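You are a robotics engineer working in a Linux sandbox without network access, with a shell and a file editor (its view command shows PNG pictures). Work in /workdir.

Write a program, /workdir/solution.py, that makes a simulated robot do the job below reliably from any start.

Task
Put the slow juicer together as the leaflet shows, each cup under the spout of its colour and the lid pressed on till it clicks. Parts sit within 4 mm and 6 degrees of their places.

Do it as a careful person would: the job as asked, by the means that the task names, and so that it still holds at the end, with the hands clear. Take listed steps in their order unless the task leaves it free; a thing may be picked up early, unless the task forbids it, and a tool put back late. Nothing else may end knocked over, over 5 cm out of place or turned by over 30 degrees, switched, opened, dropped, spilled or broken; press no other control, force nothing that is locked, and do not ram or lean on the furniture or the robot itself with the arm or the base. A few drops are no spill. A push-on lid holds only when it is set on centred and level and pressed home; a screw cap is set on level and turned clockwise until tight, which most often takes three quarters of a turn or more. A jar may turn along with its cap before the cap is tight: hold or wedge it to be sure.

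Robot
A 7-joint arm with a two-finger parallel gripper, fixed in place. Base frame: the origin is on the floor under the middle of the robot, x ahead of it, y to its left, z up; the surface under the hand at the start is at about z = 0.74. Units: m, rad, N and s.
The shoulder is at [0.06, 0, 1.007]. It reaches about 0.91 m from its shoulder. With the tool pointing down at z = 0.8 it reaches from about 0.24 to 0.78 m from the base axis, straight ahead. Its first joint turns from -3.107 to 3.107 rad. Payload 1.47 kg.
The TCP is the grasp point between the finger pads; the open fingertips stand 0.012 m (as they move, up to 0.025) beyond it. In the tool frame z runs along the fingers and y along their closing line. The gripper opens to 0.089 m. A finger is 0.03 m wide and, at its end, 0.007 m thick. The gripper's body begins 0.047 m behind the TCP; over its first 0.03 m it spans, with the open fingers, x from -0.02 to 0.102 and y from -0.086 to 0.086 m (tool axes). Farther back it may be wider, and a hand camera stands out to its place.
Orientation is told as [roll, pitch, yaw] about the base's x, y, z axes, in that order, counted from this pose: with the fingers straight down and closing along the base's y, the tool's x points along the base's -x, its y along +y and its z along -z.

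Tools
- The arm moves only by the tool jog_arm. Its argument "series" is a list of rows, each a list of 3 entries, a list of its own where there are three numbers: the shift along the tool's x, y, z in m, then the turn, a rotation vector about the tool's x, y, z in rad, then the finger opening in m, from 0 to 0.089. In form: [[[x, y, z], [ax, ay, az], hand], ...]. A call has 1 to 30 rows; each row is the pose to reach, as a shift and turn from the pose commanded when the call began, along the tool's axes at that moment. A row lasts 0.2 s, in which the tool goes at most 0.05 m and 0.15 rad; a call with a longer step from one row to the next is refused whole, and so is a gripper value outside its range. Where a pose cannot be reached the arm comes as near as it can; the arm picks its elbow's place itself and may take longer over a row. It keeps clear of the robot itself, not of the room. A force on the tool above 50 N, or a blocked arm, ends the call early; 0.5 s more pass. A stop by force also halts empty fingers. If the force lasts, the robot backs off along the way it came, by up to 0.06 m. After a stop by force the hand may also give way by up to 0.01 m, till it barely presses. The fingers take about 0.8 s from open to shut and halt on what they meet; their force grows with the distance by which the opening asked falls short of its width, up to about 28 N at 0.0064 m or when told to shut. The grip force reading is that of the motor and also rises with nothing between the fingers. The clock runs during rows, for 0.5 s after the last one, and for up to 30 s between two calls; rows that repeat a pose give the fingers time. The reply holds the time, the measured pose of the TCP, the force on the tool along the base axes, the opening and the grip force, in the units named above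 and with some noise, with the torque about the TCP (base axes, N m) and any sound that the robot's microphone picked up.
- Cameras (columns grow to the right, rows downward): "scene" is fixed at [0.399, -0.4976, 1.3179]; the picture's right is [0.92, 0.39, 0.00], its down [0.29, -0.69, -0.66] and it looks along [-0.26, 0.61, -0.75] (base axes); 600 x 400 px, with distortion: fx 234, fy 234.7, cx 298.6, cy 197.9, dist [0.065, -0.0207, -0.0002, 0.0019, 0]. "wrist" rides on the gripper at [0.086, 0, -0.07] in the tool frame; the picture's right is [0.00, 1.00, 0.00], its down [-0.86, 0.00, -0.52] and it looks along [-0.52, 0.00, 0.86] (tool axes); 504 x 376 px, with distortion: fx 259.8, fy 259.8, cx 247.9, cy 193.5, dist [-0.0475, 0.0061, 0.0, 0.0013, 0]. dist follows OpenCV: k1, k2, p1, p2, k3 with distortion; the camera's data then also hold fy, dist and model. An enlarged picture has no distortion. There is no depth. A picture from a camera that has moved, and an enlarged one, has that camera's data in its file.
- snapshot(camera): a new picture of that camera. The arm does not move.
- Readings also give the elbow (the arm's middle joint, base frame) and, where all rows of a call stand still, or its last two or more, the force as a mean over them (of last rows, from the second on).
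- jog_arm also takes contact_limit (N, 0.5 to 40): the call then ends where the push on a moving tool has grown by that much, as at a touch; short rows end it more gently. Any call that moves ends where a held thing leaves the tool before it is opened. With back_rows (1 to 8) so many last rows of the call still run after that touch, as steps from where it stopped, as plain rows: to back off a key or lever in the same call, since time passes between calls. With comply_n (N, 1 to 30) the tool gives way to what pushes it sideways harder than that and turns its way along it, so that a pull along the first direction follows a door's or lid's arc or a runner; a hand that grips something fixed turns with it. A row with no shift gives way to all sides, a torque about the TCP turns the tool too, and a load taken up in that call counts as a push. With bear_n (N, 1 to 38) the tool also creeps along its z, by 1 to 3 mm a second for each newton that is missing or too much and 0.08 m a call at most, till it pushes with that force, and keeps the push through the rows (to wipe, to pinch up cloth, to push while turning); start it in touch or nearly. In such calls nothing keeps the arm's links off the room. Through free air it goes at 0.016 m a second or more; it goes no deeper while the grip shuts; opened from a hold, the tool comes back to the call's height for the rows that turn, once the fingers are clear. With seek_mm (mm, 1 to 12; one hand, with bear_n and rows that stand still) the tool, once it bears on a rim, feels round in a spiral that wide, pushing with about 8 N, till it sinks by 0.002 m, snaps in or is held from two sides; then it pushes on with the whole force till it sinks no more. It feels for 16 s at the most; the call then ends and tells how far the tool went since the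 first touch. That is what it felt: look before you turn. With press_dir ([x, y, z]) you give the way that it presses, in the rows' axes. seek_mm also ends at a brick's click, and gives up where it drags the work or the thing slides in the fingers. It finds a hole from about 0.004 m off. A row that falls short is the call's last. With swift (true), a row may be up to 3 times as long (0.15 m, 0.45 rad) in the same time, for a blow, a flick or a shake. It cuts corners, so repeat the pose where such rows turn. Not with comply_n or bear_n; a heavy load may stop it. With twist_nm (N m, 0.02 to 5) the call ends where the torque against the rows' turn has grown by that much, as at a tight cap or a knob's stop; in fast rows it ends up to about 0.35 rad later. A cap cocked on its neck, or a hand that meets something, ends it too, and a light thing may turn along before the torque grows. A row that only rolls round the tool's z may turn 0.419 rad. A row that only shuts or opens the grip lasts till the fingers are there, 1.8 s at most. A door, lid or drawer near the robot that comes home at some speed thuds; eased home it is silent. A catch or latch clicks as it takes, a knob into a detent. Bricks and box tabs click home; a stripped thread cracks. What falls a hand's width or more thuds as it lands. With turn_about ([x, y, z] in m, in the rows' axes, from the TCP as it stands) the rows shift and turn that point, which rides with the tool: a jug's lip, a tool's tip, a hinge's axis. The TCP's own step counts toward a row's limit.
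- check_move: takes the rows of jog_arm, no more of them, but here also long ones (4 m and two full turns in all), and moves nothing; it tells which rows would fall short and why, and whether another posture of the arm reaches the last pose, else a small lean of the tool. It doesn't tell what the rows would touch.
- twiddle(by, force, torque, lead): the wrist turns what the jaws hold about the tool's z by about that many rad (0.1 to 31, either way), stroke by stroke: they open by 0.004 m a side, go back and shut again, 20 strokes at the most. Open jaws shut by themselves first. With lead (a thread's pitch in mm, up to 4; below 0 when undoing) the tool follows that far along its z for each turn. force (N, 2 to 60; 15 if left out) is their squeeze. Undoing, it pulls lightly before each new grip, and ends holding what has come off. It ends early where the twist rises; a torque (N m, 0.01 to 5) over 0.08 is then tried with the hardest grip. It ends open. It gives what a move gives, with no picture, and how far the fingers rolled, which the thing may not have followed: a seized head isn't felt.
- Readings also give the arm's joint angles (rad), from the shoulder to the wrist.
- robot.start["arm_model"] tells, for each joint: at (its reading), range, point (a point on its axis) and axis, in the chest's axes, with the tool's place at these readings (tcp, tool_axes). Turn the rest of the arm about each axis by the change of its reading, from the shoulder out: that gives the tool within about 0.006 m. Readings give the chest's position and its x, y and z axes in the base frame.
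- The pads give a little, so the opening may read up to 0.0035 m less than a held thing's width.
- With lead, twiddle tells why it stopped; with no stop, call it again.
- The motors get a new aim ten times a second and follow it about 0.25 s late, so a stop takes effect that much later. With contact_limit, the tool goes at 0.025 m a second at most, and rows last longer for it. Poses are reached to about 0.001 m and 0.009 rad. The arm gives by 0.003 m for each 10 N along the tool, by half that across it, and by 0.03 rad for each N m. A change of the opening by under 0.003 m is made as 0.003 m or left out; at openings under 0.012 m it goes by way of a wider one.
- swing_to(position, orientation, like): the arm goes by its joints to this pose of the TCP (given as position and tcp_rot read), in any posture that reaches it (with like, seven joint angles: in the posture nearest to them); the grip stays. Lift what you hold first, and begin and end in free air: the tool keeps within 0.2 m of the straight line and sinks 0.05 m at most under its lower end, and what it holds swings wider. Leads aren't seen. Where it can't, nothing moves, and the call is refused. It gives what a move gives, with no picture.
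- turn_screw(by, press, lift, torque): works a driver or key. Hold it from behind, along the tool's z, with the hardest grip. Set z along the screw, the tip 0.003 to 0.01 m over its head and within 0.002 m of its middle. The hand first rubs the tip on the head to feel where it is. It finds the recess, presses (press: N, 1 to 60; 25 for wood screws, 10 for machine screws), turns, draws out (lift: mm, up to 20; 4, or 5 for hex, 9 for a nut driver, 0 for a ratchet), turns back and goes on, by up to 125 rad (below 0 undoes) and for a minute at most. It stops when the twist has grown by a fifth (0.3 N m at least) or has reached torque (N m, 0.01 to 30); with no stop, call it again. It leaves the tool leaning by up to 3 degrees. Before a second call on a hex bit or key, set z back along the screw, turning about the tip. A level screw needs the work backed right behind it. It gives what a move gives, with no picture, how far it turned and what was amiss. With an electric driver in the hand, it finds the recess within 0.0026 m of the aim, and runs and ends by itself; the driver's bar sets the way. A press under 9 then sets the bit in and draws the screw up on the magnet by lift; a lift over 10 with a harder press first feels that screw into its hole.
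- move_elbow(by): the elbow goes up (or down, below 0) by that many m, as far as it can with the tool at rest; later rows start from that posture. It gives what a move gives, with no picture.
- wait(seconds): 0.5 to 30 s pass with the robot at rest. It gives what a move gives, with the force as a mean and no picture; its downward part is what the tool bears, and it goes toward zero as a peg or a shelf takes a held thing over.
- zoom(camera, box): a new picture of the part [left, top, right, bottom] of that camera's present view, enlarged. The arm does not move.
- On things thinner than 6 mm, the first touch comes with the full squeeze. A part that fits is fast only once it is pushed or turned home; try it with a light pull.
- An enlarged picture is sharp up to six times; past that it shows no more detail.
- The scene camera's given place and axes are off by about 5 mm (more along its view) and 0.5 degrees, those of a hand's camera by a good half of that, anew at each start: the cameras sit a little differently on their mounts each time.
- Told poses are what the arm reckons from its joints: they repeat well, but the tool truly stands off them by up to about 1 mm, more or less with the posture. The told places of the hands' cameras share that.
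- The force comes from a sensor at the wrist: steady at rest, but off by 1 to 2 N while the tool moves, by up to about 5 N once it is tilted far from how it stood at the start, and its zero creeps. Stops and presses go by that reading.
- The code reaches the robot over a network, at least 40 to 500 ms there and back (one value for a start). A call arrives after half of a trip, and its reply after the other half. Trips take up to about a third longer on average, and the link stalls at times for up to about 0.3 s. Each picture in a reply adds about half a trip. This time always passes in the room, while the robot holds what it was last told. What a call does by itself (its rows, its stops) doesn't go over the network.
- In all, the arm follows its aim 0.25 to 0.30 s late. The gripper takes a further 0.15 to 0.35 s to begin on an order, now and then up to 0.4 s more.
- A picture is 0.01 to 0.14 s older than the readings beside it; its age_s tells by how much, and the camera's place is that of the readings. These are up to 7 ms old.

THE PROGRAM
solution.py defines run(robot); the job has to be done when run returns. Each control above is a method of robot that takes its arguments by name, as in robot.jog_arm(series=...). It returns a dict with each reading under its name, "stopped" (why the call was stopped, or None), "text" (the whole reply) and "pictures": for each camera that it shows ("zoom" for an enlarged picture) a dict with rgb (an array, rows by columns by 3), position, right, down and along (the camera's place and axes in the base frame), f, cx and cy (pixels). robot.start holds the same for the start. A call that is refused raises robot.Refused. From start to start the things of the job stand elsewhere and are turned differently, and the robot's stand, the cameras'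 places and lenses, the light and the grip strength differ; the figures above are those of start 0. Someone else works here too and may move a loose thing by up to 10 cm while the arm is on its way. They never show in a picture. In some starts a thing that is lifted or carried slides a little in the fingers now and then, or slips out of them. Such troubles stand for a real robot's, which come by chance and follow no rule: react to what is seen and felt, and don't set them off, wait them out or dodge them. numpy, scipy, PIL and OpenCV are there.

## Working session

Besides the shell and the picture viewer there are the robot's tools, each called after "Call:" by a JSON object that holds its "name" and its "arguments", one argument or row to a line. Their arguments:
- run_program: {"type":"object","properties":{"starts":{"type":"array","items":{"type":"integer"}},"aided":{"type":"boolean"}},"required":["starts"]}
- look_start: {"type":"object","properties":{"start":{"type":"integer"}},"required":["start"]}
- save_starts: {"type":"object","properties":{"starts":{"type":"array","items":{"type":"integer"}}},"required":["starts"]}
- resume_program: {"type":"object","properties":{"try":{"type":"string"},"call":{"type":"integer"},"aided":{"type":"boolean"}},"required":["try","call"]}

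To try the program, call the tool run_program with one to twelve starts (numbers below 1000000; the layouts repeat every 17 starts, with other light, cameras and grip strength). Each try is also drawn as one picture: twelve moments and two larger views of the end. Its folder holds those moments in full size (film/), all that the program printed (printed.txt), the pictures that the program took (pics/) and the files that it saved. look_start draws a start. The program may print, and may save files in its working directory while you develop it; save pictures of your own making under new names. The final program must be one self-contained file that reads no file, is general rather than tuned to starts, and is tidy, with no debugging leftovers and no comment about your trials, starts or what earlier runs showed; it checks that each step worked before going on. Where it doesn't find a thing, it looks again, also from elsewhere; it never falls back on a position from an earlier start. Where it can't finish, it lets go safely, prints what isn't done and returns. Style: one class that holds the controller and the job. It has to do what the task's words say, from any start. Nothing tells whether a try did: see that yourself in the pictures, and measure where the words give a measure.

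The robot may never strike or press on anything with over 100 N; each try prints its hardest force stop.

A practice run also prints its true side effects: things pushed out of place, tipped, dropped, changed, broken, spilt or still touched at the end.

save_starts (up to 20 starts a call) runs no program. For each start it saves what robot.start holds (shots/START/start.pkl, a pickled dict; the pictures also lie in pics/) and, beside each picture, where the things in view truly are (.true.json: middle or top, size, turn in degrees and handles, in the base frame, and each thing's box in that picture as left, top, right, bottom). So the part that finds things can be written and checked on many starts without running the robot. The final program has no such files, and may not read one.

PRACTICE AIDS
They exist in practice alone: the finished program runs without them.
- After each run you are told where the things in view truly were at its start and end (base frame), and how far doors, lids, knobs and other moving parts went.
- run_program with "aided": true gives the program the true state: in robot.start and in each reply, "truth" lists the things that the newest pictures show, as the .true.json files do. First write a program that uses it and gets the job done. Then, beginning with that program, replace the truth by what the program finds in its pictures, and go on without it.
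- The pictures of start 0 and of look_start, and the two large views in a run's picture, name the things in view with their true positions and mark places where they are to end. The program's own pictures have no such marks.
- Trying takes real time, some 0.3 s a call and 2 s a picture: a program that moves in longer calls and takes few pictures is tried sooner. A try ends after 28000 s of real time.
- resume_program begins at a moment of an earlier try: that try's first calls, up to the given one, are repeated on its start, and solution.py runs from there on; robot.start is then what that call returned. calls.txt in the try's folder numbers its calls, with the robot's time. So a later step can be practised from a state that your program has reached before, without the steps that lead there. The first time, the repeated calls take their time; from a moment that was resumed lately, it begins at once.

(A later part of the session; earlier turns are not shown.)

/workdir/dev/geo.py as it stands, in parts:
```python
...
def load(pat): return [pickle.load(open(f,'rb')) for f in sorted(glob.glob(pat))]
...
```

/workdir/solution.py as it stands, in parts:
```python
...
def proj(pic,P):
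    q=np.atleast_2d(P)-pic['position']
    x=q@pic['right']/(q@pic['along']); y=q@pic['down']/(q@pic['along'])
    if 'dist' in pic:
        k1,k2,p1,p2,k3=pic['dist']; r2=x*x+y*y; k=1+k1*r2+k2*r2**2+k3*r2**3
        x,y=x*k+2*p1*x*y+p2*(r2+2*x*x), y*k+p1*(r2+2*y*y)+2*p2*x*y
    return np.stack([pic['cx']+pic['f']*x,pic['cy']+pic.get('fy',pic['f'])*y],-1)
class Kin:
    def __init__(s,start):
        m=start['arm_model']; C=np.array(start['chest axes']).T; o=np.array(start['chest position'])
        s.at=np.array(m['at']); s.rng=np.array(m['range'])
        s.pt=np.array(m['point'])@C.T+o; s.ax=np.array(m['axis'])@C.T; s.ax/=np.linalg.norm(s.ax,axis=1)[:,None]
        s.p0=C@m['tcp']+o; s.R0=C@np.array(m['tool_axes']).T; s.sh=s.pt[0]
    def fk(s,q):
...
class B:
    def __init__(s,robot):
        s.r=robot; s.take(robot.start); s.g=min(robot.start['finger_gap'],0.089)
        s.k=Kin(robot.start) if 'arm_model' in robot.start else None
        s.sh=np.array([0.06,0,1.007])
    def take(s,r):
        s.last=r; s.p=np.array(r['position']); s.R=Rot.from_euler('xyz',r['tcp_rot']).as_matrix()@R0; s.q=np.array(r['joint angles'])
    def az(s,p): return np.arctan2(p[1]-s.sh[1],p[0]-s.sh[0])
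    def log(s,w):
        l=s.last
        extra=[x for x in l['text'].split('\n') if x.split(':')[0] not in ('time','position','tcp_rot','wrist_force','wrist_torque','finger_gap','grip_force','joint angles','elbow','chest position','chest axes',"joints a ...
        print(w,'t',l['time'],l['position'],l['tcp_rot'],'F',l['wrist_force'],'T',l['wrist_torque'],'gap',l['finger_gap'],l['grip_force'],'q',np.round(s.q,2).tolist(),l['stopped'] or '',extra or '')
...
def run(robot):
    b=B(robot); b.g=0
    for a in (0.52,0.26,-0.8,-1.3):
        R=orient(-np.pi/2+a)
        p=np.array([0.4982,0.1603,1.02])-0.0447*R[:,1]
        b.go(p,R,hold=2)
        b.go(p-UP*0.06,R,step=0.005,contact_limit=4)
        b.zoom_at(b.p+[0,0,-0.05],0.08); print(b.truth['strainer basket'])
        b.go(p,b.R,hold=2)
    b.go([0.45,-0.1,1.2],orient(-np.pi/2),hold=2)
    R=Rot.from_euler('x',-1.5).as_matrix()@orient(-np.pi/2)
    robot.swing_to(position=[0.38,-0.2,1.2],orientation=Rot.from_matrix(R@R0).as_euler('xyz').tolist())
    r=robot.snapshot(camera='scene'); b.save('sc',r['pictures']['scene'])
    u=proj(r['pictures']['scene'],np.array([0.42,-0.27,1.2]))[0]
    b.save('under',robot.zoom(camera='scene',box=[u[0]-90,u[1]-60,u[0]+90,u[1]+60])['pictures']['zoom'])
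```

View /workdir/dev/a.png

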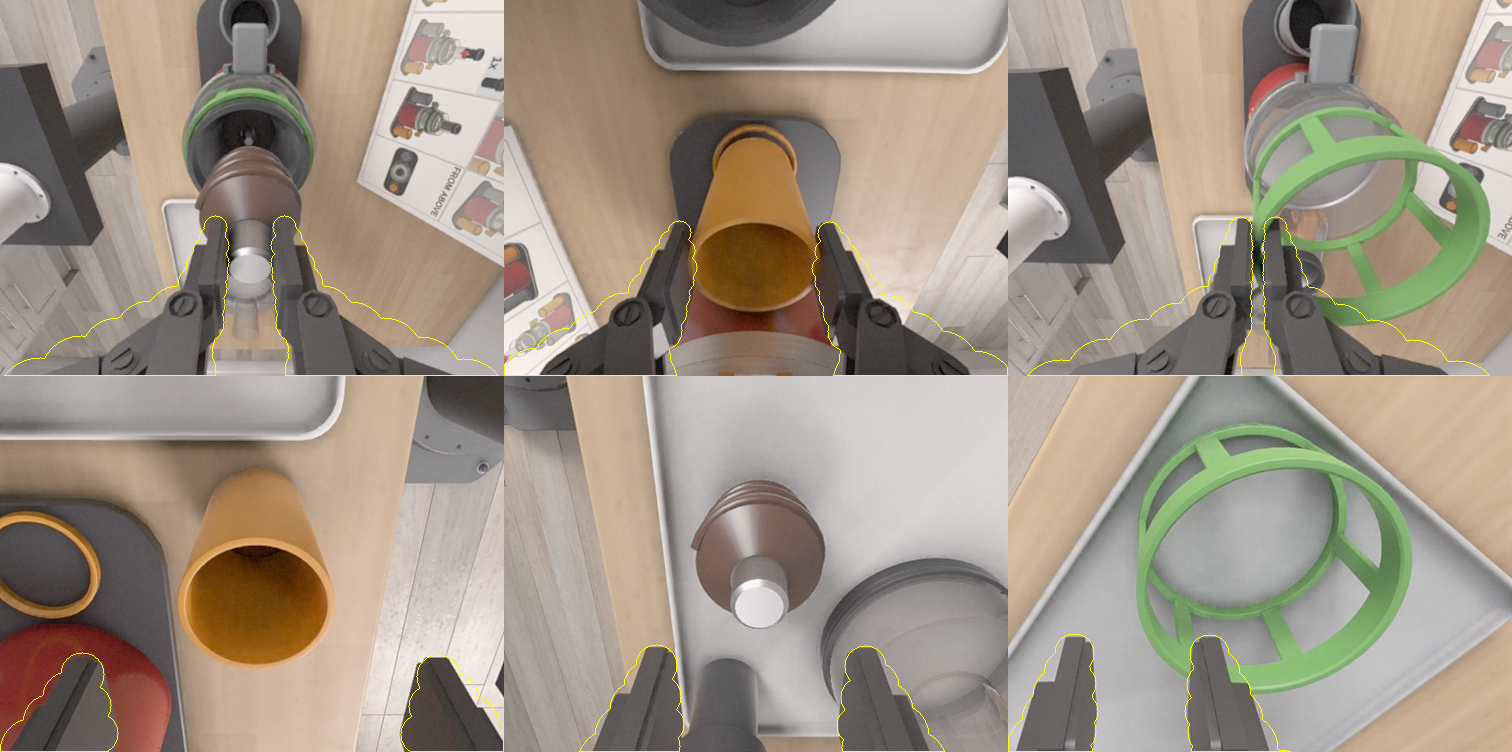

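```bash
cd /workdir; cat > dev/main0.py <<'E'
from collections import namedtuple

import cv2
import numpy as np
from scipy.optimize import least_squares
from scipy.spatial.transform import Rotation

X, Y, Z = np.eye(3)
TABLE = 0.74

# name: height, solids (x, radius, bottom, top), seat (x, z), entry, floor, wall, width, depth, folds
Part = namedtuple('Part', 'height solids seat entry floor wall width depth folds')
PARTS = {
    'base': Part(.166, [(0, .069, 0, .166), (.09, .06, 0, .016), (-.09, .06, 0, .016)], (0, 0), 0, 0, 0, 0, 0, 1),
    'juice cup': Part(.095, [(0, .029, 0, .095)], (.102, .012), .016, 0, 0, .0575, .026, 36),
    'pulp cup': Part(.095, [(0, .029, 0, .095)], (-.102, .012), .016, 0, 0, .0575, .026, 36),
    'bowl': Part(.058, [(0, .058, 0, .058), (.08, .018, 0, .025), (-.08, .02, 0, .03)], (0, .135), .166, .160, .0562, .005, .028, 1),
    'cage': Part(.068, [(0, .053, 0, .068)], (0, .139), .193, .193, .0513, .006, .020, 6),
    'strainer': Part(.082, [(0, .047, 0, .082)], (0, .139), .207, .207, .0447, .007, .018, 36),
    'auger': Part(.091, [(0, .031, 0, .065), (0, .011, 0, .091)], (0, .143), .221, 0, 0, .022, .019, 36),
    'lid': Part(.125, [(0, .063, 0, .057), (0, .026, 0, .125)], (0, .1845), .193, 0, 0, .051, .040, 36),
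    'pusher': Part(.088, [(0, .026, 0, .088)], (0, .2415), .308, .308, 0, .052, .019, 36),
}
ORDER = ['juice cup', 'pulp cup', 'bowl', 'cage', 'strainer', 'auger', 'lid', 'pusher']


def frame(shift=(0, 0, 0), turn=(0, 0, 0)):
    shift, turn = np.broadcast_arrays(np.asarray(shift, float), np.asarray(turn, float))
    pose = np.zeros(shift.shape[:-1] + (4, 4))
    pose[..., :3, :3] = Rotation.from_rotvec(turn.reshape(-1, 3).copy()).as_matrix().reshape(*shift.shape, 3)
    pose[..., :3, 3] = shift
    pose[..., 3, 3] = 1
    return pose


def turned(axis, angle):
    return frame(turn=np.multiply.outer(angle, axis))


def raised(pose, by):
    return frame(np.multiply.outer(by, Z)) @ pose


def turn_of(pose):
    return Rotation.from_matrix(pose[..., :3, :3]).as_rotvec()


def moved(pose, points):
    return points @ np.swapaxes(pose[..., :3, :3], -1, -2) + pose[..., None, :3, 3]


def wrap(angle):
    return (angle + np.pi) % (2 * np.pi) - np.pi


inverse = np.linalg.inv
DOWN = turned(Y, np.pi)
CAMERA = np.array([[0, -.8555, -.5177, .086], [1, 0, 0, 0], [0, -.5177, .8555, -.07], [0, 0, 0, 1]])


def fingertip(gap):
    return np.sqrt(.055 ** 2 - (gap / 2 - .009) ** 2) - .030


def finger_balls(gap):
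    tip, balls = fingertip(gap), []
    for side in (-1, 1):
        balls += [(x, side * (gap / 2 + .0045 + .07 * back), tip - back, .0055 + .07 * back)
                  for x in (-.011, 0, .011) for back in (.005, .012, .02, .028, .036)]
        pivot = side * (gap / 2 + .013), tip - .045
        for root in ((side * (.05 + .25 * gap), tip - .072), (side * .015, -.065)):
            balls += [(x, y, z, .012) for x in (-.005, .005) for y, z in np.linspace(pivot, root, 5)]
    return np.array(balls)


BODY_BALLS = np.array([(x, y, z, .015) for y in (-.035, 0, .035) for x, z in
                       ((-.02, -.068), (.01, -.062), (.04, -.062), (.065, -.062), (.087, -.062), (.087, -.09),
                        (-.045, -.085), (-.045, -.11))] + [(0, 0, z, .05) for z in (-.13, -.17, -.21, -.25)])


class Trouble(Exception):
    pass


class Juicer:
    def __init__(self, robot):
        self.robot = robot
        self.read(robot.start)
        self.opening = .089
        model = robot.start['arm_model']
        chest = frame(robot.start['chest position'])
        chest[:3, :3] = np.transpose(robot.start['chest axes'])
        self.rest_joints = np.array(model['at'])
        self.pivots = moved(chest, np.array(model['point']))
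        self.axes = np.array(model['axis']) @ chest[:3, :3].T
        self.axes /= np.linalg.norm(self.axes, axis=1)[:, None]
        self.rest_tool = frame(model['tcp'])
        self.rest_tool[:3, :3] = np.transpose(model['tool_axes'])
        self.rest_tool = chest @ self.rest_tool
        self.shoulder = self.pivots[0] * [1, 1, 0]
        self.mount = np.eye(4)
        self.poses = {}
        self.seated = []

    # arm
    def read(self, reply):
        self.reply = reply
        self.tool = frame(reply['position'], Rotation.from_euler('xyz', reply['tcp_rot']).as_rotvec()) @ DOWN
        self.gap = reply['finger_gap']
        return reply

    def polar(self, pose):
        x, y, z = np.moveaxis(pose[..., :3, 3] - self.shoulder, -1, 0)
        return np.arctan2(y, x), np.hypot(x, y), z

    def solve(self, tools):
        azimuth = self.polar(tools)[0]
        joints = np.tile([0, .4, 0, 1.3, 0, 1.4, 0], (len(tools), 1))
        joints[:, 0] = azimuth
        joints[:, 6] = wrap(azimuth - np.arctan2(-tools[:, 0, 1], tools[:, 1, 1]) - np.pi)
        for _ in range(20):
            link, pivots, axes = np.tile(np.eye(4), (len(tools), 1, 1)), [], []
            for pivot, axis, angle in zip(self.pivots, self.axes, (joints - self.rest_joints).T):
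                pivots.append(link[:, :3, :3] @ pivot + link[:, :3, 3])
                axes.append(link[:, :3, :3] @ axis)
                link = link @ frame(pivot) @ turned(axis, angle) @ frame(-pivot)
            tool, pivots, axes = link @ self.rest_tool, np.stack(pivots, 1), np.stack(axes, 1)
            slopes = np.dstack([np.cross(axes, tool[:, None, :3, 3] - pivots), .3 * axes])
            slopes[:, 2] = 0
            error = np.hstack([(tools - tool)[:, :3, 3], .3 * turn_of(tools @ tool.transpose(0, 2, 1))])
            step = np.linalg.solve(slopes @ slopes.transpose(0, 2, 1) + 2e-4 * np.eye(7), slopes @ error[..., None])
            joints += np.clip(step[..., 0], -.3, .3)
            joints[:, 3] = np.clip(joints[:, 3], .2, 2.5)
        joints[:, 6] = wrap(joints[:, 6])
        return joints, np.linalg.norm(error, axis=1) < .001, pivots

    def within_reach(self, pose):
        inward = -turned(Z, self.polar(pose)[0])[:3, 0]
        options = frame(np.outer(np.arange(0, .35, .01), inward)) @ pose
        return options[np.argmax(self.solve(options)[1])]

    def follow(self, path, **options):
        for chunk in np.array_split(np.array(path), -(-len(path) // 28)):
            rows = inverse(self.tool) @ chunk
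            series = [[row[:3, 3].tolist(), turn_of(row).tolist(), float(self.opening)] for row in rows]
            if self.read(self.robot.jog_arm(series=series, **options))['stopped']:
                return False
        return True

    def line(self, goal, step=.03, **options):
        shift, turn = (goal - self.tool)[:3, 3], turn_of(inverse(self.tool) @ goal)
        count = int(max(np.linalg.norm(shift) / step, np.linalg.norm(turn) / .1)) + 1
        share = np.minimum(np.arange(1, count + 2) / count, 1)[:, None]
        return self.follow(frame(share * shift) @ self.tool @ frame(turn=share * turn), **options)

    def sweep(self, goal):
        ends = np.array([self.tool, goal])
        azimuth, radius, height = self.polar(ends)
        change = goal[:3, :3] @ self.tool[:3, :3].T
        twist = np.arctan2(change[1, 0] - change[0, 1], change[0, 0] + change[1, 1])
        unwound = np.diff(azimuth - self.solve(ends)[0][:, 6])[0]
        twist = unwound + wrap(twist - unwound)
        lean = turn_of(inverse(turned(Z, twist) @ self.tool) @ goal)
        length = np.linalg.norm([np.diff(azimuth) * radius.max(), np.diff(radius), np.diff(height)])
        count = int(max(length / .025, np.hypot(twist, np.linalg.norm(lean)) / .075)) + 2
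        share = (1 - np.cos(np.pi * np.arange(1, count + 1) / count)) / 2
        azimuth, radius, height = (start + share * (end - start) for start, end in (azimuth, radius, height))
        path = turned(Z, share * twist) @ self.tool @ frame(turn=np.outer(share, lean))
        for _ in range(12):
            path[:, :3, 3] = self.shoulder + np.c_[radius * np.cos(azimuth), radius * np.sin(azimuth), height]
            short = ~self.solve(path[:-1])[1]
            if not short.any():
                break
            radius = radius - .01 * np.sin(np.pi * share)
        return self.follow(path)

    def swing(self, goal):
        joints = self.solve(goal[None])[0][0]
        self.read(self.robot.swing_to(position=goal[:3, 3].tolist(), like=joints.tolist(),
                                      orientation=Rotation.from_matrix((goal @ DOWN)[:3, :3]).as_euler('xyz').tolist()))

    def set_opening(self, opening):
        self.opening = opening
        self.follow([self.tool] * 2)

    def skyline(self, without=None):
        return max([pose[2, 3] + PARTS[name].height for name, pose in self.poses.items() if name != without],
                   default=TABLE + PARTS['base'].height)

    def travel(self, goal):
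        """Take the empty hand over everything to the goal."""
        height = self.skyline() + .11
        if self.tool[2, 3] < height - .01:
            self.line(self.within_reach(raised(self.tool, height - self.tool[2, 3])))
        self.swing(self.within_reach(raised(goal, max(height - goal[2, 3], 0))))
        self.line(self.within_reach(goal))

    def stance(self, place, roll=0., tilt=0.):
        pose = frame(place)
        return pose @ turned(Z, self.polar(pose)[0] + np.pi - roll) @ DOWN @ turned(Y, tilt)

    # planning
    def seat(self, name):
        x, z = PARTS[name].seat
        return self.poses['base'] @ frame([x, 0, z])

    def clearance(self, name, pose, points, radii):
        x, y, z = np.moveaxis(moved(inverse(pose), points), -1, 0)
        return np.min([np.maximum(np.hypot(x - middle, y) - radius, np.maximum(z - top, bottom - z)) - radii
                       for middle, radius, bottom, top in PARTS[name].solids], axis=(0, 2))

    def strain(self, name, tools, poses, rise):
        part = PARTS[name]
        joints, reached, pivots = self.solve(tools)
        high_joints, high_reached, _ = self.solve(raised(tools, rise))
        fingers = finger_balls(self.release_gap(name))
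        forearm = np.linspace(pivots[:, 3], pivots[:, 5], 6, axis=1)
        body = np.hstack([moved(tools, BODY_BALLS[:, :3]), forearm]), np.r_[BODY_BALLS[:, 3], [.055] * 6]
        hand = np.hstack([moved(tools, fingers[:, :3]), body[0]]), np.r_[fingers[:, 3], body[1]]
        room = np.min([self.clearance(other, pose, *(body if other == name else hand))
                       for other, pose in poses.items()] + [(hand[0][..., 2] - hand[1]).min(1) - TABLE], axis=0)
        spare = .6 if name == 'auger' else 0
        cost = 6 * np.maximum(1 - room / .02, 0) ** 2 + 50 * (room < .002) + ((abs(joints[:, 6]) + spare) / 2.2) ** 6
        cost += (np.maximum(np.maximum(joints[:, 3], high_joints[:, 3]) - 2.1, 0) / .3) ** 2
        return cost + 1000 * ~(reached & high_reached)

    def release_gap(self, name):
        return PARTS[name].width + .022

    def turns(self, name):
        return turned(Z, np.arange(PARTS[name].folds) * 2 * np.pi / PARTS[name].folds)

    def place_strain(self, name, grips):
        poses = {other: pose for other, pose in self.poses.items() if other != name}
        seat = self.seat(name)
        cost = self.strain(name, seat @ grips, poses, self.skyline(name) + .02 - seat[2, 3])
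        return cost

    def plan_grip(self, name):
        part, pose = PARTS[name], self.poses[name]
        tilts = np.radians([-20, -10, 0, 10, 20, 30, 45])
        sides = [-part.wall, part.wall] if part.wall else [0]
        side, tilt, yaw = (a.ravel() for a in np.meshgrid(sides, tilts, np.radians(np.arange(0, 360, 10)), indexing='ij'))
        inset = min(part.depth / 2, .015)
        grips = (turned(Z, yaw) @ frame(np.outer(side, Y) + (part.height - part.depth + inset) * Z) @ DOWN
                 @ turned(Y, tilt) @ frame((inset - fingertip(part.width)) * Z))
        place = self.place_strain(name, grips).reshape(-1, part.folds, 36 // part.folds)
        cost = np.broadcast_to(place.min(1, keepdims=True), place.shape).ravel() + (tilt / .3) ** 2
        cost = cost + self.strain(name, pose @ grips, self.poses, TABLE + .15 - pose[2, 3])
        best = np.argmin(cost)
        self.note('plan', name, 'side', side[best], 'tilt', np.degrees(tilt[best]).round(), 'cost', cost[best].round(2))
        if cost[best] > 1000:
            raise Trouble(f'the {name} is out of reach')
        return grips[best]

    # vision
    def look(self, centre=None, radius=None, box=None):
        if box is None:
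            x, y, z = moved(inverse(self.tool @ CAMERA @ self.mount), centre[None])[0]
            half = np.minimum(260 * radius / z * np.array([504 / 376, 1]), [252, 188])
            middle = np.clip([248 + 260 * x / z, 193 + 260 * y / z], half, [504, 376] - half)
            box = np.r_[middle - half, middle + half].tolist()
        return self.robot.zoom(camera='wrist', box=box)

    def look_at(self, name, pose):
        part = PARTS[name]
        return self.look(moved(pose, .55 * part.height * Z[None])[0], max(abs(s[0]) + s[1] for s in part.solids) + .04)

    # job
    def pick(self, name):
        part = PARTS[name]
        grip = self.plan_grip(name)
        goal = self.poses[name] @ grip
        self.opening = self.release_gap(name)
        self.travel(raised(goal, TABLE + .18 - goal[2, 3]))
        known = self.poses[name]
        self.locate(name, 'look')
        if np.linalg.norm((self.poses[name] - known)[:3, 3]) > .015:
            return None
        goal = self.poses[name] @ grip
        self.line(raised(goal, part.depth + .015), .01)
        if not self.line(goal, .003, contact_limit=5):
            self.line(raised(self.tool, .07))
            return None
        known = self.poses[name]
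        self.locate(name, 'near')
        if np.linalg.norm((self.poses[name] - known)[:3, 3]) > .005:
            self.line(raised(self.tool, .07))
            return None
        self.set_opening(0)
        if abs(self.gap - part.width) > .004:
            self.set_opening(self.release_gap(name))
            self.line(raised(self.tool, .07))
            return None
        return grip

    def carry(self, name, grip):
        part = PARTS[name]
        foot = (self.tool @ inverse(grip))[2, 3]
        if not self.line(raised(self.tool, TABLE + .15 - foot), .015):
            return None
        grip = self.in_hand(name, grip, 'lift')
        if grip is None:
            return None
        options = self.turns(name) @ grip
        seat = self.seat(name) @ self.turns(name)[np.argmin(self.place_strain(name, options))]
        hover = raised(seat, self.skyline(name) + .02 - seat[2, 3]) @ grip
        height = hover[2, 3] + .015
        for goal in (self.within_reach(raised(self.tool, height - self.tool[2, 3])), self.within_reach(raised(hover, .015))):
            if not self.sweep(goal):
                return None
        self.line(hover, .015)
        return seat, grip

    def insert(self, name, seat, grip):
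        part = PARTS[name]
        grip = self.in_hand(name, grip, 'hover')
        if grip is None:
            return False
        entry = self.poses['base'][2, 3] + part.entry
        above = raised(seat, entry + .006 - seat[2, 3])
        if self.skyline(name) - entry > .03:
            self.line(raised(above, .02) @ grip, .005, contact_limit=5)
            grip = self.in_hand(name, grip, 'low')
            if grip is None:
                return False
        self.line(above @ grip, .004, contact_limit=5)
        for _ in range(2):
            if np.linalg.norm((self.tool @ inverse(grip) - above)[:2, 3]) > .0005:
                self.line(above @ grip)
        goal = seat @ grip
        fingers = finger_balls(part.width)
        lowest = (moved(goal, fingers[:, :3])[:, 2] - fingers[:, 3]).min()
        goal = raised(goal, max(self.poses['base'][2, 3] + part.floor + .002 - lowest, 0))
        free = self.line(goal, .002, contact_limit=4)
        self.note('down', name, free, 'left', ((self.tool - goal)[:3, 3] * 1e3).round(1))
        grip = self.in_hand(name, grip, 'down')
        if name == 'auger':
            self.mesh_auger(goal)
        return True

    def mesh_auger(self, goal):
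        centre = frame(self.seat('auger')[:3, 3])
        way = 1 if self.reply['joint angles'][6] > 0 else -1

        def spun(angles):
            return centre @ turned(Z, way * np.asarray(angles)) @ inverse(centre) @ self.tool
        for _ in range(8):
            if self.tool[2, 3] < goal[2, 3] + .005:
                break
            self.follow(spun(.03 * np.arange(1, 8)), bear_n=4, twist_nm=.1, press_dir=(-self.tool[2, :3]).tolist())
        self.line(raised(self.tool, goal[2, 3] + .002 - self.tool[2, 3]), .002, contact_limit=4)
        self.note('auger sunk')
        self.follow(spun(.015 * np.arange(1, 29)), twist_nm=.04)
        self.note('auger stop 1')
        self.follow(spun(-.015 * np.arange(1, 29)), twist_nm=.06)
        self.note('auger stop 2')
        self.follow(spun(.02 * np.arange(1, 10)))
        self.note('auger mid')

    def let_go(self, name):
        self.set_opening(self.release_gap(name))
        self.line(self.within_reach(raised(self.tool, PARTS[name].depth + .012)), .01)
        self.line(self.within_reach(raised(self.tool, max(.04, TABLE + .21 - self.tool[2, 3]))))

    def press_lid(self):
        top = raised(self.seat('lid'), PARTS['lid'].height)
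        tilt, yaw = (a.ravel() for a in np.meshgrid(np.radians([0, 8, 16, 24]), np.radians(np.arange(0, 360, 10))))
        tools = top @ turned(Z, yaw) @ DOWN @ turned(Y, tilt) @ frame(np.outer(np.sign(tilt), .012 * X) - fingertip(.04) * Z)
        goal = tools[np.argmin(self.strain('lid', tools, self.poses, .02) + (tilt / .15) ** 2)]
        self.opening = .04
        self.sweep(raised(goal, .02))
        self.line(raised(goal, .006), .005, contact_limit=5)
        self.line(raised(goal, -.005), .001, contact_limit=4)
        for _ in range(20):
            force = np.array(self.reply['wrist_force'])
            if force[2] > 42 or self.reply.get('heard'):
                break
            self.follow([frame([*(force[:2] * .0002), -.002]) @ self.tool] * 3)
        self.line(self.within_reach(raised(self.tool, .05)), .01)

    def install(self, name):
        for attempt in range(4):
            grip = self.pick(name)
            held = grip is not None and self.carry(name, grip)
            if held and self.insert(name, *held):
                self.let_go(name)
                self.poses[name] = held[0]
                self.locate(name, 'after')
                return
            self.opening = self.release_gap(name)
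            self.search(name)
        raise Trouble(name)

    def survey(self):
        for azimuth in np.radians([-25, 10, 45, 80]):
            self.travel(self.stance(self.shoulder + [.455 * np.cos(azimuth), .455 * np.sin(azimuth), 1.25], tilt=.45))
            self.survey_shot(self.look(box=[85, 0, 419, 250]))

    def calibrate(self):
        top = moved(self.poses['base'], .14 * Z[None])[0]
        for roll, tilt in ((-2.2, 0), (-.7, .4), (.8, -.1), (2.3, .25)):
            pose = self.stance(top, roll, tilt) @ frame([.01, 0, -.16])
            self.travel(pose)
            self.calib_shot(self.look(top - .05 * Z, .15))

    def work(self):
        self.survey()
        self.calibrate()
        for name in ORDER:
            self.install(name)
            if name == 'lid':
                self.press_lid()
        self.travel(self.stance(self.shoulder + [.35, 0, 1.2]))
E
cat > dev/aid0.py <<'E'


import pickle
NAMES={'base':'juicer motor base','juice cup':'juice cup','pulp cup':'pulp cup','bowl':'juicing bowl','cage':'wiper cage','strainer':'strainer basket','auger':'auger','lid':'feed chute lid','pusher':'pusher'}
class Spy:
    def __init__(s,robot): s.r=robot; s.start=robot.start; s.Refused=robot.Refused; s.n=0
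    def __getattr__(s,k):
        def f(**kw):
            r=getattr(s.r,k)(**kw); s.n+=1
            if k!='zoom':
                skip=('time','position','tcp_rot','wrist_force','wrist_torque','finger_gap','grip_force','joint angles','elbow','chest position','chest axes',"joints allow a turn about the tool's z of",'mean force')
                extra=[x[:110] for x in r['text'].split('\n') if x.split(':')[0] not in skip]
                print(f'  #{s.n}',k[:3],len(kw.get('series',[])),{a:b for a,b in kw.items() if a in('contact_limit','bear_n','twist_nm')} or '','t',r['time'],r['position'],r['tcp_rot'],'F',r['wrist_force'],'T',r['wrist_torque'],'g',r['finger_gap'],'q',np.round(r['joint angles'],2)[[2,3,6]].tolist(),extra or '')
            return r
        return f
class Aided(Juicer):
    k=0; truth={}
    def note(s,*a): print(*a)
    def keep(s,r,tag):
        t={x['name']:x for x in r.get('truth',[])}; s.truth={**s.truth,**t}; s.k+=1
        pic=dict(r['pictures']['zoom']); pic['png']=cv2.imencode('.png',pic.pop('rgb')[:,:,::-1])[1]
        pickle.dump(dict(pic=pic,tool=s.tool,gap=s.gap,truth=t,alltruth=s.truth,seated=list(s.seated),poses=dict(s.poses)),open(f'v{s.k:03d}_{tag.replace(" ","-")}.pkl','wb'))
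        return t
    def true_pose(s,name):
        t=s.truth[NAMES[name]]
        return frame([*t['centre'][:2],t['foot_top_z'][0]],np.radians(t['yaw'])*Z)
    def survey_shot(s,r):
        t=s.keep(r,'survey')
        for n in PARTS:
            if NAMES[n] in t: s.poses[n]=s.true_pose(n)
    def calib_shot(s,r): s.keep(r,'calib'); s.poses['base']=s.true_pose('base')
    def locate(s,name,tag):
        t=s.keep(s.look_at(name,s.poses[name]),name+'_'+tag)
        if NAMES[name] not in t: print('NOT IN VIEW',name); return s.search(name)
        old=s.poses[name]; s.poses[name]=s.true_pose(name); t=t[NAMES[name]]
        print(tag,name,'d',((s.poses[name]-old)[:3,3]*1e3).round(1),'yaw',t['yaw'],'tilt',t['tilt'],t['centre'])
        b=s.true_pose('base')
        if np.abs(b-s.poses['base']).max()>.002: print('BASE MOVED',((b-s.poses['base'])[:3,3]*1e3).round(1)); s.poses['base']=b
        if t['tilt']>20: raise Trouble('tipped '+name)
    def search(s,name):
        print('SEARCH',name)
        s.travel(s.stance([*s.tool[:2,3],1.15],tilt=.4))
        s.survey_shot(s.look(box=[0,0,504,376])); t=s.truth[NAMES[name]]; print(t)
        if t['tilt']>20 or t['centre'][2]<.7: raise Trouble('tipped '+name)
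    def in_hand(s,name,grip,tag):
        exp=s.tool@inverse(grip)
        t=s.keep(s.look_at(name,exp),name+'_'+tag)
        if abs(s.gap-PARTS[name].width)>.004 or NAMES[name] not in t: print('LOST',name,s.gap); return None
        t=t[NAMES[name]]; c=moved(exp,PARTS[name].height/2*Z[None])[0]; d=np.array(t['centre'])-c
        print(tag,name,'in hand d(tool x,y; up)',(np.r_[(s.tool[:3,:3].T@(d*[1,1,0]))[:2],d[2]]*1e3).round(1),'tilt',t['tilt'],'dyaw',np.degrees(wrap(np.radians(t['yaw'])-np.arctan2(exp[1,0],exp[0,0]))).round(1))
        if np.linalg.norm(d)>.04: print('LOST2'); return None
        if np.linalg.norm(d)<.0015: return grip
        return inverse(frame(d)@exp)@s.tool
def run(robot):
    a=Aided(Spy(robot))
    try: a.work()
    except Trouble as e: print('TROUBLE',e)
    for n,t in a.truth.items(): print('END',n,t['centre'],t['yaw'],t['tilt'],t['foot_top_z'])
E
cat dev/main0.py dev/aid0.py > solution.py
cat > dev/tplan.py <<'E'
import sys,pickle,json,time,numpy as np
sys.path.insert(0,'/workdir'); import solution as S
from solution import *
import re
txt=open('/workdir/dev/truths.txt').read().split('\n'); TR={}
for l in txt:
    if l and l[0]!=' ': k=int(l.split()[0]); TR[k]={}
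    elif l.strip():
        m=re.match(r'\s+([a-z ]+) (\[.*?\]) (\[.*?\]) (\S+) (\S+) (\S+)',l); TR[k][m[1]]=dict(centre=eval(m[2]),yaw=float(m[4]),foot_top_z=[float(m[6])])
class R: pass
for k in range(17):
    r=R(); r.start=pickle.load(open(f'/workdir/shots/{k}/start.pkl','rb')); a=Aided(r); a.truth=TR[k]; out=[]
    a.note=lambda *x: out.append(f'{x[1][:5]} {np.sign(x[3]):+.0f} {x[5]:.0f} {x[7]:.1f}')
    for n in PARTS: a.poses[n]=a.true_pose(n)
    t=time.time()
    for n in ORDER:
        a.plan_grip(n); a.poses[n]=a.seat(n)
    print(k,' | '.join(out),round(time.time()-t,1))
E
python dev/tplan.py
```

```text
0 juice +0 -20 3.4 | pulp  +0 -10 1.4 | bowl +1 0 57.3 | cage -1 0 60.9 | strai +1 0 59.3 | auger +0 -10 62.9 | lid +0 0 0.0 | pushe +0 -10 2.2 1.4
1 juice +0 -20 2.2 | pulp  +0 -10 1.5 | bowl +1 0 57.3 | cage +1 0 60.9 | strai +1 0 59.3 | auger +0 0 59.9 | lid +0 0 0.0 | pushe +0 0 1.5 1.4Traceback (most recent call last):
  File "/workdir/dev/tplan.py", line 17, in <module>
    a.plan_grip(n); a.poses[n]=a.seat(n)
    ~~~~~~~~~~~^^^
  File "/workdir/solution.py", line 249, in plan_grip
    cost = cost + self.strain(name, pose @ grips, self.poses, TABLE + .15 - pose[2, 3])
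                  ~~~~~~~~~~~^^^^^^^^^^^^^^^^^^^^^^^^^^^^^^^^^^^^^^^^^^^^^^^^^^^^^^^^^^
  File "/workdir/solution.py", line 214, in strain
    joints, reached, pivots = self.solve(tools)
                              ~~~~~~~~~~^^^^^^^
  File "/workdir/solution.py", line 130, in solve
    error = np.hstack([(tools - tool)[:, :3, 3], .3 * turn_of(tools @ tool.transpose(0, 2, 1))])
                                                      ~~~~~~~^^^^^^^^^^^^^^^^^^^^^^^^^^^^^^^^^
  File "/workdir/solution.py", line 45, in turn_of
    return Rotation.from_matrix(pose[..., :3, :3]).as_rotvec()
           ~~~~~~~~~~~~~~~~~~~~^^^^^^^^^^^^^^^^^^^
  File "scipy/spatial/transform/_rotation.pyx", line 1143, in scipy.spatial.transform._rotation.Rotation.from_matrix
ValueError: Non-positive determinant (left-handed or null coordinate frame) in rotation matrix 237: [[ 0.99422619 -0.16154827  0.055546  ]
 [-0.09580181 -1.12980304  0.60624976]
 [-0.05132608 -0.18080293  0.19948097]].
```

```bash
cd /workdir; python - <<'E'
s=open('dev/main0.py').read()
s=s.replace("turn_of(tools @ tool.transpose(0, 2, 1))","turn_of(tools @ inverse(tool))")
s=s.replace("""        poses = {other: pose for other, pose in self.poses.items() if other != name}
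        seat = self.seat(name)
""","""        seat = self.seat(name)
        poses = {other: pose for other, pose in self.poses.items()
                 if other != name and np.linalg.norm((pose - seat)[:2, 3]) > .02}
""")
s=s.replace("self.strain('lid', tools, self.poses, .02)","self.strain('lid', tools, {}, .02)")
open('dev/main0.py','w').write(s)
E
cat dev/main0.py dev/aid0.py > solution.py; python dev/tplan.py
```

```text
0 juice +0 -20 3.4 | pulp  +0 -10 1.4 | bowl +1 0 0.0 | cage -1 0 0.0 | strai +1 0 0.0 | auger +0 -10 1.8 | lid +0 0 0.0 | pushe +0 -10 0.7 1.2
1 juice +0 -20 2.2 | pulp  +0 -10 1.5 | bowl +1 0 0.0 | cage +1 0 0.0 | strai +1 0 0.0 | auger +0 0 0.3 | lid +0 0 0.0 | pushe +0 0 0.0 1.3
2 juice +0 -20 1.8 | pulp  +0 -10 1.4 | bowl +1 0 0.0 | cage +1 0 0.0 | strai +1 0 0.0 | auger +0 0 0.1 | lid +0 0 0.0 | pushe +0 0 0.0 1.2
3 juice +0 -10 3.2 | pulp  +0 -10 1.4 | bowl -1 0 0.0 | cage +1 0 0.0 | strai +1 0 0.0 | auger +0 0 0.1 | lid +0 0 0.0 | pushe +0 0 0.0 1.4
4 juice +0 -10 1.4 | pulp  +0 -10 1.4 | bowl +1 0 0.0 | cage +1 0 0.0 | strai +1 0 0.0 | auger +0 0 0.0 | lid +0 0 0.0 | pushe +0 -10 0.5 1.3
5 juice +0 -10 1.6 | pulp  +0 -10 1.4 | bowl +1 0 0.0 | cage +1 0 0.0 | strai +1 0 0.0 | auger +0 0 0.3 | lid +0 0 0.0 | pushe +0 0 0.1 1.4
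6 juice +0 -20 3.3 | pulp  +0 10 68.3 | bowl +1 0 0.0 | cage -1 0 0.0 | strai +1 0 0.0 | auger +0 0 0.0 | lid +0 10 0.3 | pushe +0 10 0.3 1.3
7 juice +0 -10 1.4 | pulp  +0 -20 2.8 | bowl -1 0 0.2 | cage -1 0 0.0 | strai +1 0 0.0 | auger +0 0 0.1 | lid +0 0 0.0 | pushe +0 0 0.0 1.3
8 juice +0 -20 2.1 | pulp  +0 -10 1.4 | bowl +1 0 0.0 | cage -1 0 0.0 | strai +1 0 0.0 | auger +0 -10 0.5 | lid +0 0 0.0 | pushe +0 0 0.3 1.4
9 juice +0 10 68.6 | pulp  +0 -20 4.5 | bowl +1 0 0.0 | cage +1 0 0.0 | strai +1 0 0.0 | auger +0 0 0.0 | lid +0 10 0.3 | pushe +0 0 0.0 1.3
10 juice +0 10 69.1 | pulp  +0 -20 3.2 | bowl +1 0 0.0 | cage -1 0 0.0 | strai +1 0 0.0 | auger +0 0 0.1 | lid +0 0 0.0 | pushe +0 10 0.4 1.3
11 juice +0 -20 2.4 | pulp  +0 -20 1.6 | bowl +1 0 0.0 | cage +1 0 0.0 | strai +1 0 0.0 | auger +0 -10 0.4 | lid +0 0 0.0 | pushe +0 0 0.1 1.3
12 juice +0 0 63.7 | pulp  +0 -10 1.4 | bowl -1 0 0.0 | cage -1 0 0.0 | strai -1 0 0.0 | auger +0 0 0.1 | lid +0 0 0.0 | pushe +0 0 0.0 1.3
13 juice +0 0 57.4 | pulp  +0 -10 4.6 | bowl -1 0 0.1 | cage +1 0 0.0 | strai +1 0 0.0 | auger +0 0 0.0 | lid +0 0 0.0 | pushe +0 0 0.0 1.3
14 juice +0 -10 1.4 | pulp  +0 -20 2.0 | bowl -1 0 0.1 | cage +1 0 0.0 | strai -1 0 0.0 | auger +0 0 0.1 | lid +0 0 0.0 | pushe +0 0 0.0 1.3
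15 juice +0 -20 5.3 | pulp  +0 10 68.0 | bowl -1 0 0.0 | cage -1 0 0.0 | strai -1 0 0.0 | auger +0 0 0.1 | lid +0 0 0.0 | pushe +0 0 0.1 1.3
16 juice +0 -20 5.0 | pulp  +0 20 78.0 | bowl -1 10 0.3 | cage -1 10 0.3 | strai +1 0 0.0 | auger +0 10 0.3 | lid +0 10 0.3 | pushe +0 20 1.4 1.4
```

```bash
cd /workdir; python - <<'E'
s=open('dev/main0.py').read()
s=s.replace("[(0, .069, 0, .166), (.09, .06, 0, .016), (-.09, .06, 0, .016)]","[(0, .063, 0, .143), (.03, .04, 0, .16), (-.03, .04, 0, .16), (.09, .06, 0, .016), (-.09, .06, 0, .016)]")
s=s.replace(".0575, .026, 36",".0575, .024, 36")
s=s.replace("((-.02, -.068), (.01, -.062), (.04, -.062), (.065, -.062), (.087, -.062), (.087, -.09),\n                        (-.045, -.085), (-.045, -.11))","((-.008, -.062), (.015, -.062), (.04, -.062), (.065, -.062), (.087, -.062), (.087, -.09),\n                        (-.022, -.078), (-.045, -.089), (-.045, -.11))")
open('dev/main0.py','w').write(s)
E
cat dev/main0.py dev/aid0.py > solution.py; python dev/tplan.py
```

```text
0 juice +0 -20 2.9 | pulp  +0 -20 1.4 | bowl +1 0 0.0 | cage -1 0 0.0 | strai +1 0 0.0 | auger +0 -10 1.8 | lid +0 0 0.0 | pushe +0 -10 0.7 1.2
1 juice +0 -20 1.9 | pulp  +0 -20 1.4 | bowl +1 0 0.0 | cage +1 0 0.0 | strai +1 0 0.0 | auger +0 0 0.3 | lid +0 0 0.0 | pushe +0 0 0.0 1.3
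2 juice +0 -20 1.6 | pulp  +0 -20 1.4 | bowl +1 0 0.0 | cage +1 0 0.0 | strai +1 0 0.0 | auger +0 0 0.1 | lid +0 0 0.0 | pushe +0 0 0.0 1.3
3 juice +0 -20 3.1 | pulp  +0 -20 1.4 | bowl -1 0 0.0 | cage +1 0 0.0 | strai +1 0 0.0 | auger +0 0 0.1 | lid +0 0 0.0 | pushe +0 0 0.0 1.4
4 juice +0 -20 1.4 | pulp  +0 -20 1.4 | bowl +1 0 0.0 | cage +1 0 0.0 | strai +1 0 0.0 | auger +0 0 0.0 | lid +0 0 0.0 | pushe +0 -10 0.5 1.3
5 juice +0 -20 1.4 | pulp  +0 -20 1.4 | bowl +1 0 0.0 | cage +1 0 0.0 | strai +1 0 0.0 | auger +0 0 0.3 | lid +0 0 0.0 | pushe +0 0 0.1 1.4
6 juice +0 -20 2.9 | pulp  +0 10 58.4 | bowl +1 0 0.0 | cage -1 0 0.0 | strai +1 0 0.0 | auger +0 0 0.0 | lid +0 10 0.3 | pushe +0 10 0.3 1.2
7 juice +0 -20 1.4 | pulp  +0 -20 2.6 | bowl -1 0 0.2 | cage -1 0 0.0 | strai +1 0 0.0 | auger +0 0 0.1 | lid +0 0 0.0 | pushe +0 0 0.0 1.3
8 juice +0 -20 1.9 | pulp  +0 -20 1.4 | bowl +1 0 0.0 | cage -1 0 0.0 | strai +1 0 0.0 | auger +0 -10 0.5 | lid +0 0 0.0 | pushe +0 0 0.3 1.4
9 juice +0 10 58.8 | pulp  +0 -20 3.7 | bowl +1 0 0.0 | cage +1 0 0.0 | strai +1 0 0.0 | auger +0 0 0.0 | lid +0 10 0.3 | pushe +0 0 0.0 1.3
10 juice +0 10 59.2 | pulp  +0 -20 2.8 | bowl +1 0 0.0 | cage -1 0 0.0 | strai +1 0 0.0 | auger +0 0 0.1 | lid +0 0 0.0 | pushe +0 10 0.4 1.3
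11 juice +0 -20 1.9 | pulp  +0 -20 1.4 | bowl +1 0 0.0 | cage +1 0 0.0 | strai +1 0 0.0 | auger +0 -10 0.4 | lid +0 0 0.0 | pushe +0 0 0.1 1.3
12 juice +0 0 8.3 | pulp  +0 -10 1.7 | bowl -1 0 0.0 | cage -1 0 0.0 | strai -1 0 0.0 | auger +0 0 0.1 | lid +0 0 0.0 | pushe +0 0 0.0 1.2
13 juice +0 0 2.7 | pulp  +0 -10 4.2 | bowl -1 0 0.1 | cage +1 0 0.0 | strai +1 0 0.0 | auger +0 0 0.0 | lid +0 0 0.0 | pushe +0 0 0.0 1.3
14 juice +0 -20 1.4 | pulp  +0 -20 1.8 | bowl -1 0 0.1 | cage +1 0 0.0 | strai -1 0 0.0 | auger +0 0 0.1 | lid +0 0 0.0 | pushe +0 0 0.0 1.3
15 juice +0 -20 4.4 | pulp  +0 10 58.2 | bowl -1 0 0.0 | cage -1 0 0.0 | strai -1 0 0.0 | auger +0 0 0.1 | lid +0 0 0.0 | pushe +0 0 0.1 1.3
16 juice +0 -20 4.2 | pulp  +0 20 68.8 | bowl -1 10 0.3 | cage -1 10 0.3 | strai +1 0 0.0 | auger +0 10 0.3 | lid +0 10 0.3 | pushe +0 20 1.4 1.4
```

```bash
cd /workdir; python - <<'E'
s=open('dev/main0.py').read()
s=s.replace("""        inward = -turned(Z, self.polar(pose)[0])[:3, 0]
        options = frame(np.outer(np.arange(0, .35, .01), inward)) @ pose
        return options[np.argmax(self.solve(options)[1])]
""","""        place = frame(pose[:3, 3])
        leans = turned(-turned(Z, self.polar(pose)[0])[:3, 1], np.arange(0, 1.1, .02))
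        options = place @ leans @ inverse(place) @ pose
        return options[np.argmax(self.solve(options)[1])]
""")
s=s.replace("1 - room / .02, 0","1 - room / .015, 0")
s=s.replace("""        cost = self.strain(name, seat @ grips, poses, self.skyline(name) + .02 - seat[2, 3])
        return cost""","""        return self.strain(name, seat @ grips, poses, PARTS[name].entry + .025 - PARTS[name].seat[1])""")
s=s.replace("self.poses, TABLE + .15 - pose[2, 3])","self.poses, .07)")
s=s.replace("np.radians([-20, -10, 0, 10, 20, 30, 45])","np.radians([-20, -10, 0, 5, 10, 15, 20, 30, 45])")
s=s.replace("self.line(raised(self.tool, TABLE + .15 - foot), .015)","self.line(self.within_reach(raised(self.tool, TABLE + .15 - foot)), .015)")
s=s.replace("self.line(hover, .015)","self.line(self.within_reach(hover), .015)")
s=s.replace("self.line(raised(above, .02) @ grip, .005, contact_limit=5)","self.line(raised(above, .015) @ grip, .005, contact_limit=5)")
open('dev/main0.py','w').write(s)
E
cat dev/main0.py dev/aid0.py > solution.py; python dev/tplan.py
```

```text
0 juice +0 -20 2.7 | pulp  +0 -10 0.8 | bowl +1 0 0.0 | cage -1 0 0.0 | strai +1 0 0.0 | auger +0 -10 1.8 | lid +0 0 0.0 | pushe +0 -10 0.7 1.5
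1 juice +0 -20 1.9 | pulp  +0 -10 1.0 | bowl +1 0 0.0 | cage +1 0 0.0 | strai +1 0 0.0 | auger +0 0 0.3 | lid +0 0 0.0 | pushe +0 0 0.0 1.5
2 juice +0 -20 1.5 | pulp  +0 -10 0.9 | bowl +1 0 0.0 | cage +1 0 0.0 | strai -1 0 0.0 | auger +0 0 0.0 | lid +0 0 0.0 | pushe +0 0 0.0 1.5
3 juice +0 -10 2.4 | pulp  +0 -10 0.8 | bowl -1 0 0.0 | cage +1 0 0.0 | strai +1 0 0.0 | auger +0 0 0.1 | lid +0 0 0.0 | pushe +0 0 0.0 1.7
4 juice +0 -10 0.9 | pulp  +0 -10 0.9 | bowl +1 0 0.0 | cage +1 0 0.0 | strai +1 0 0.0 | auger +0 0 0.0 | lid +0 0 0.0 | pushe +0 -10 0.4 1.5
5 juice +0 -10 1.0 | pulp  +0 -10 0.8 | bowl +1 0 0.0 | cage -1 0 0.0 | strai +1 0 0.0 | auger +0 0 0.3 | lid +0 0 0.0 | pushe +0 0 0.1 1.6
6 juice +0 -10 2.3 | pulp  +0 0 1.6 | bowl +1 0 0.0 | cage -1 0 0.0 | strai -1 0 0.0 | auger +0 0 0.0 | lid +0 5 0.1 | pushe +0 5 0.1 1.5
7 juice +0 -10 0.8 | pulp  +0 -20 2.2 | bowl -1 0 0.2 | cage -1 0 0.0 | strai +1 0 0.0 | auger +0 0 0.1 | lid +0 0 0.0 | pushe +0 0 0.0 1.5
8 juice +0 -20 1.8 | pulp  +0 -10 0.8 | bowl +1 0 0.0 | cage +1 0 0.0 | strai +1 0 0.0 | auger +0 -10 0.5 | lid +0 0 0.0 | pushe +0 0 0.3 1.6
9 juice +0 0 1.9 | pulp  +0 -10 3.2 | bowl +1 0 0.0 | cage +1 0 0.0 | strai +1 0 0.0 | auger +0 0 0.0 | lid +0 0 0.0 | pushe +0 0 0.0 1.5
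10 juice +0 0 2.4 | pulp  +0 -20 2.4 | bowl +1 0 0.0 | cage +1 0 0.0 | strai +1 0 0.0 | auger +0 0 0.1 | lid +0 0 0.0 | pushe +0 5 0.1 1.5
11 juice +0 -10 1.2 | pulp  +0 -10 1.2 | bowl +1 0 0.0 | cage +1 0 0.0 | strai +1 0 0.0 | auger +0 -10 0.4 | lid +0 0 0.0 | pushe +0 0 0.1 1.5
12 juice +0 0 7.5 | pulp  +0 -10 0.8 | bowl -1 0 0.0 | cage -1 0 0.0 | strai -1 0 0.0 | auger +0 0 0.1 | lid +0 0 0.0 | pushe +0 0 0.0 1.6
13 juice +0 -10 0.8 | pulp  +0 -10 3.3 | bowl -1 0 0.1 | cage +1 0 0.0 | strai +1 0 0.0 | auger +0 0 0.0 | lid +0 0 0.0 | pushe +0 0 0.0 1.6
14 juice +0 -10 0.9 | pulp  +0 -20 1.6 | bowl -1 0 0.1 | cage +1 0 0.0 | strai -1 0 0.0 | auger +0 0 0.1 | lid +0 0 0.0 | pushe +0 0 0.0 1.6
15 juice +0 -20 3.9 | pulp  +0 0 1.6 | bowl -1 0 0.0 | cage +1 0 0.0 | strai -1 0 0.0 | auger +0 0 0.0 | lid +0 0 0.0 | pushe +0 0 0.1 1.6
16 juice +0 -20 3.4 | pulp  +0 10 58.8 | bowl -1 0 0.0 | cage +1 0 0.1 | strai +1 0 0.0 | auger +0 5 0.1 | lid +0 0 0.0 | pushe +0 15 0.8 1.7
```

```bash
cd /workdir; python - <<'E'
s=open('dev/main0.py').read()
s=s.replace("""        side, tilt, yaw = (a.ravel() for a in np.meshgrid(sides, tilts, np.radians(np.arange(0, 360, 10)), indexing='ij'))
        inset = min(part.depth / 2, .015)
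        grips = (turned(Z, yaw) @ frame(np.outer(side, Y) + (part.height - part.depth + inset) * Z) @ DOWN
""","""        side, ease, tilt, yaw = (a.ravel() for a in np.meshgrid(sides, [0, .007], tilts, np.radians(np.arange(0, 360, 10)), indexing='ij'))
        inset = min(part.depth / 2, .015)
        grips = (turned(Z, yaw) @ frame(np.outer(side, Y) + np.outer(part.height - part.depth + inset + ease, Z)) @ DOWN
""")
s=s.replace(".ravel() + (tilt / .3) ** 2",".ravel() + (tilt / .3) ** 2 + 3 * (ease > 0)")
s=s.replace("'cost', cost[best].round(2))","'cost', cost[best].round(2), 'ease', ease[best])")
open('dev/main0.py','w').write(s)
E
cat dev/main0.py dev/aid0.py > solution.py; python dev/tplan.py | tail -5
```

```text
12 juice +0 0 7.5 | pulp  +0 -10 0.8 | bowl -1 0 0.0 | cage -1 0 0.0 | strai -1 0 0.0 | auger +0 0 0.1 | lid +0 0 0.0 | pushe +0 0 0.0 3.0
13 juice +0 -10 0.8 | pulp  +0 -10 3.3 | bowl -1 0 0.1 | cage +1 0 0.0 | strai +1 0 0.0 | auger +0 0 0.0 | lid +0 0 0.0 | pushe +0 0 0.0 3.0
14 juice +0 -10 0.9 | pulp  +0 -20 1.6 | bowl -1 0 0.1 | cage +1 0 0.0 | strai -1 0 0.0 | auger +0 0 0.1 | lid +0 0 0.0 | pushe +0 0 0.0 3.0
15 juice +0 -20 3.9 | pulp  +0 0 1.6 | bowl -1 0 0.0 | cage +1 0 0.0 | strai -1 0 0.0 | auger +0 0 0.0 | lid +0 0 0.0 | pushe +0 0 0.1 2.9
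16 juice +0 -20 3.4 | pulp  +0 10 58.8 | bowl -1 0 0.0 | cage +1 0 0.1 | strai +1 0 0.0 | auger +0 5 0.1 | lid +0 0 0.0 | pushe +0 15 0.8 3.3
```

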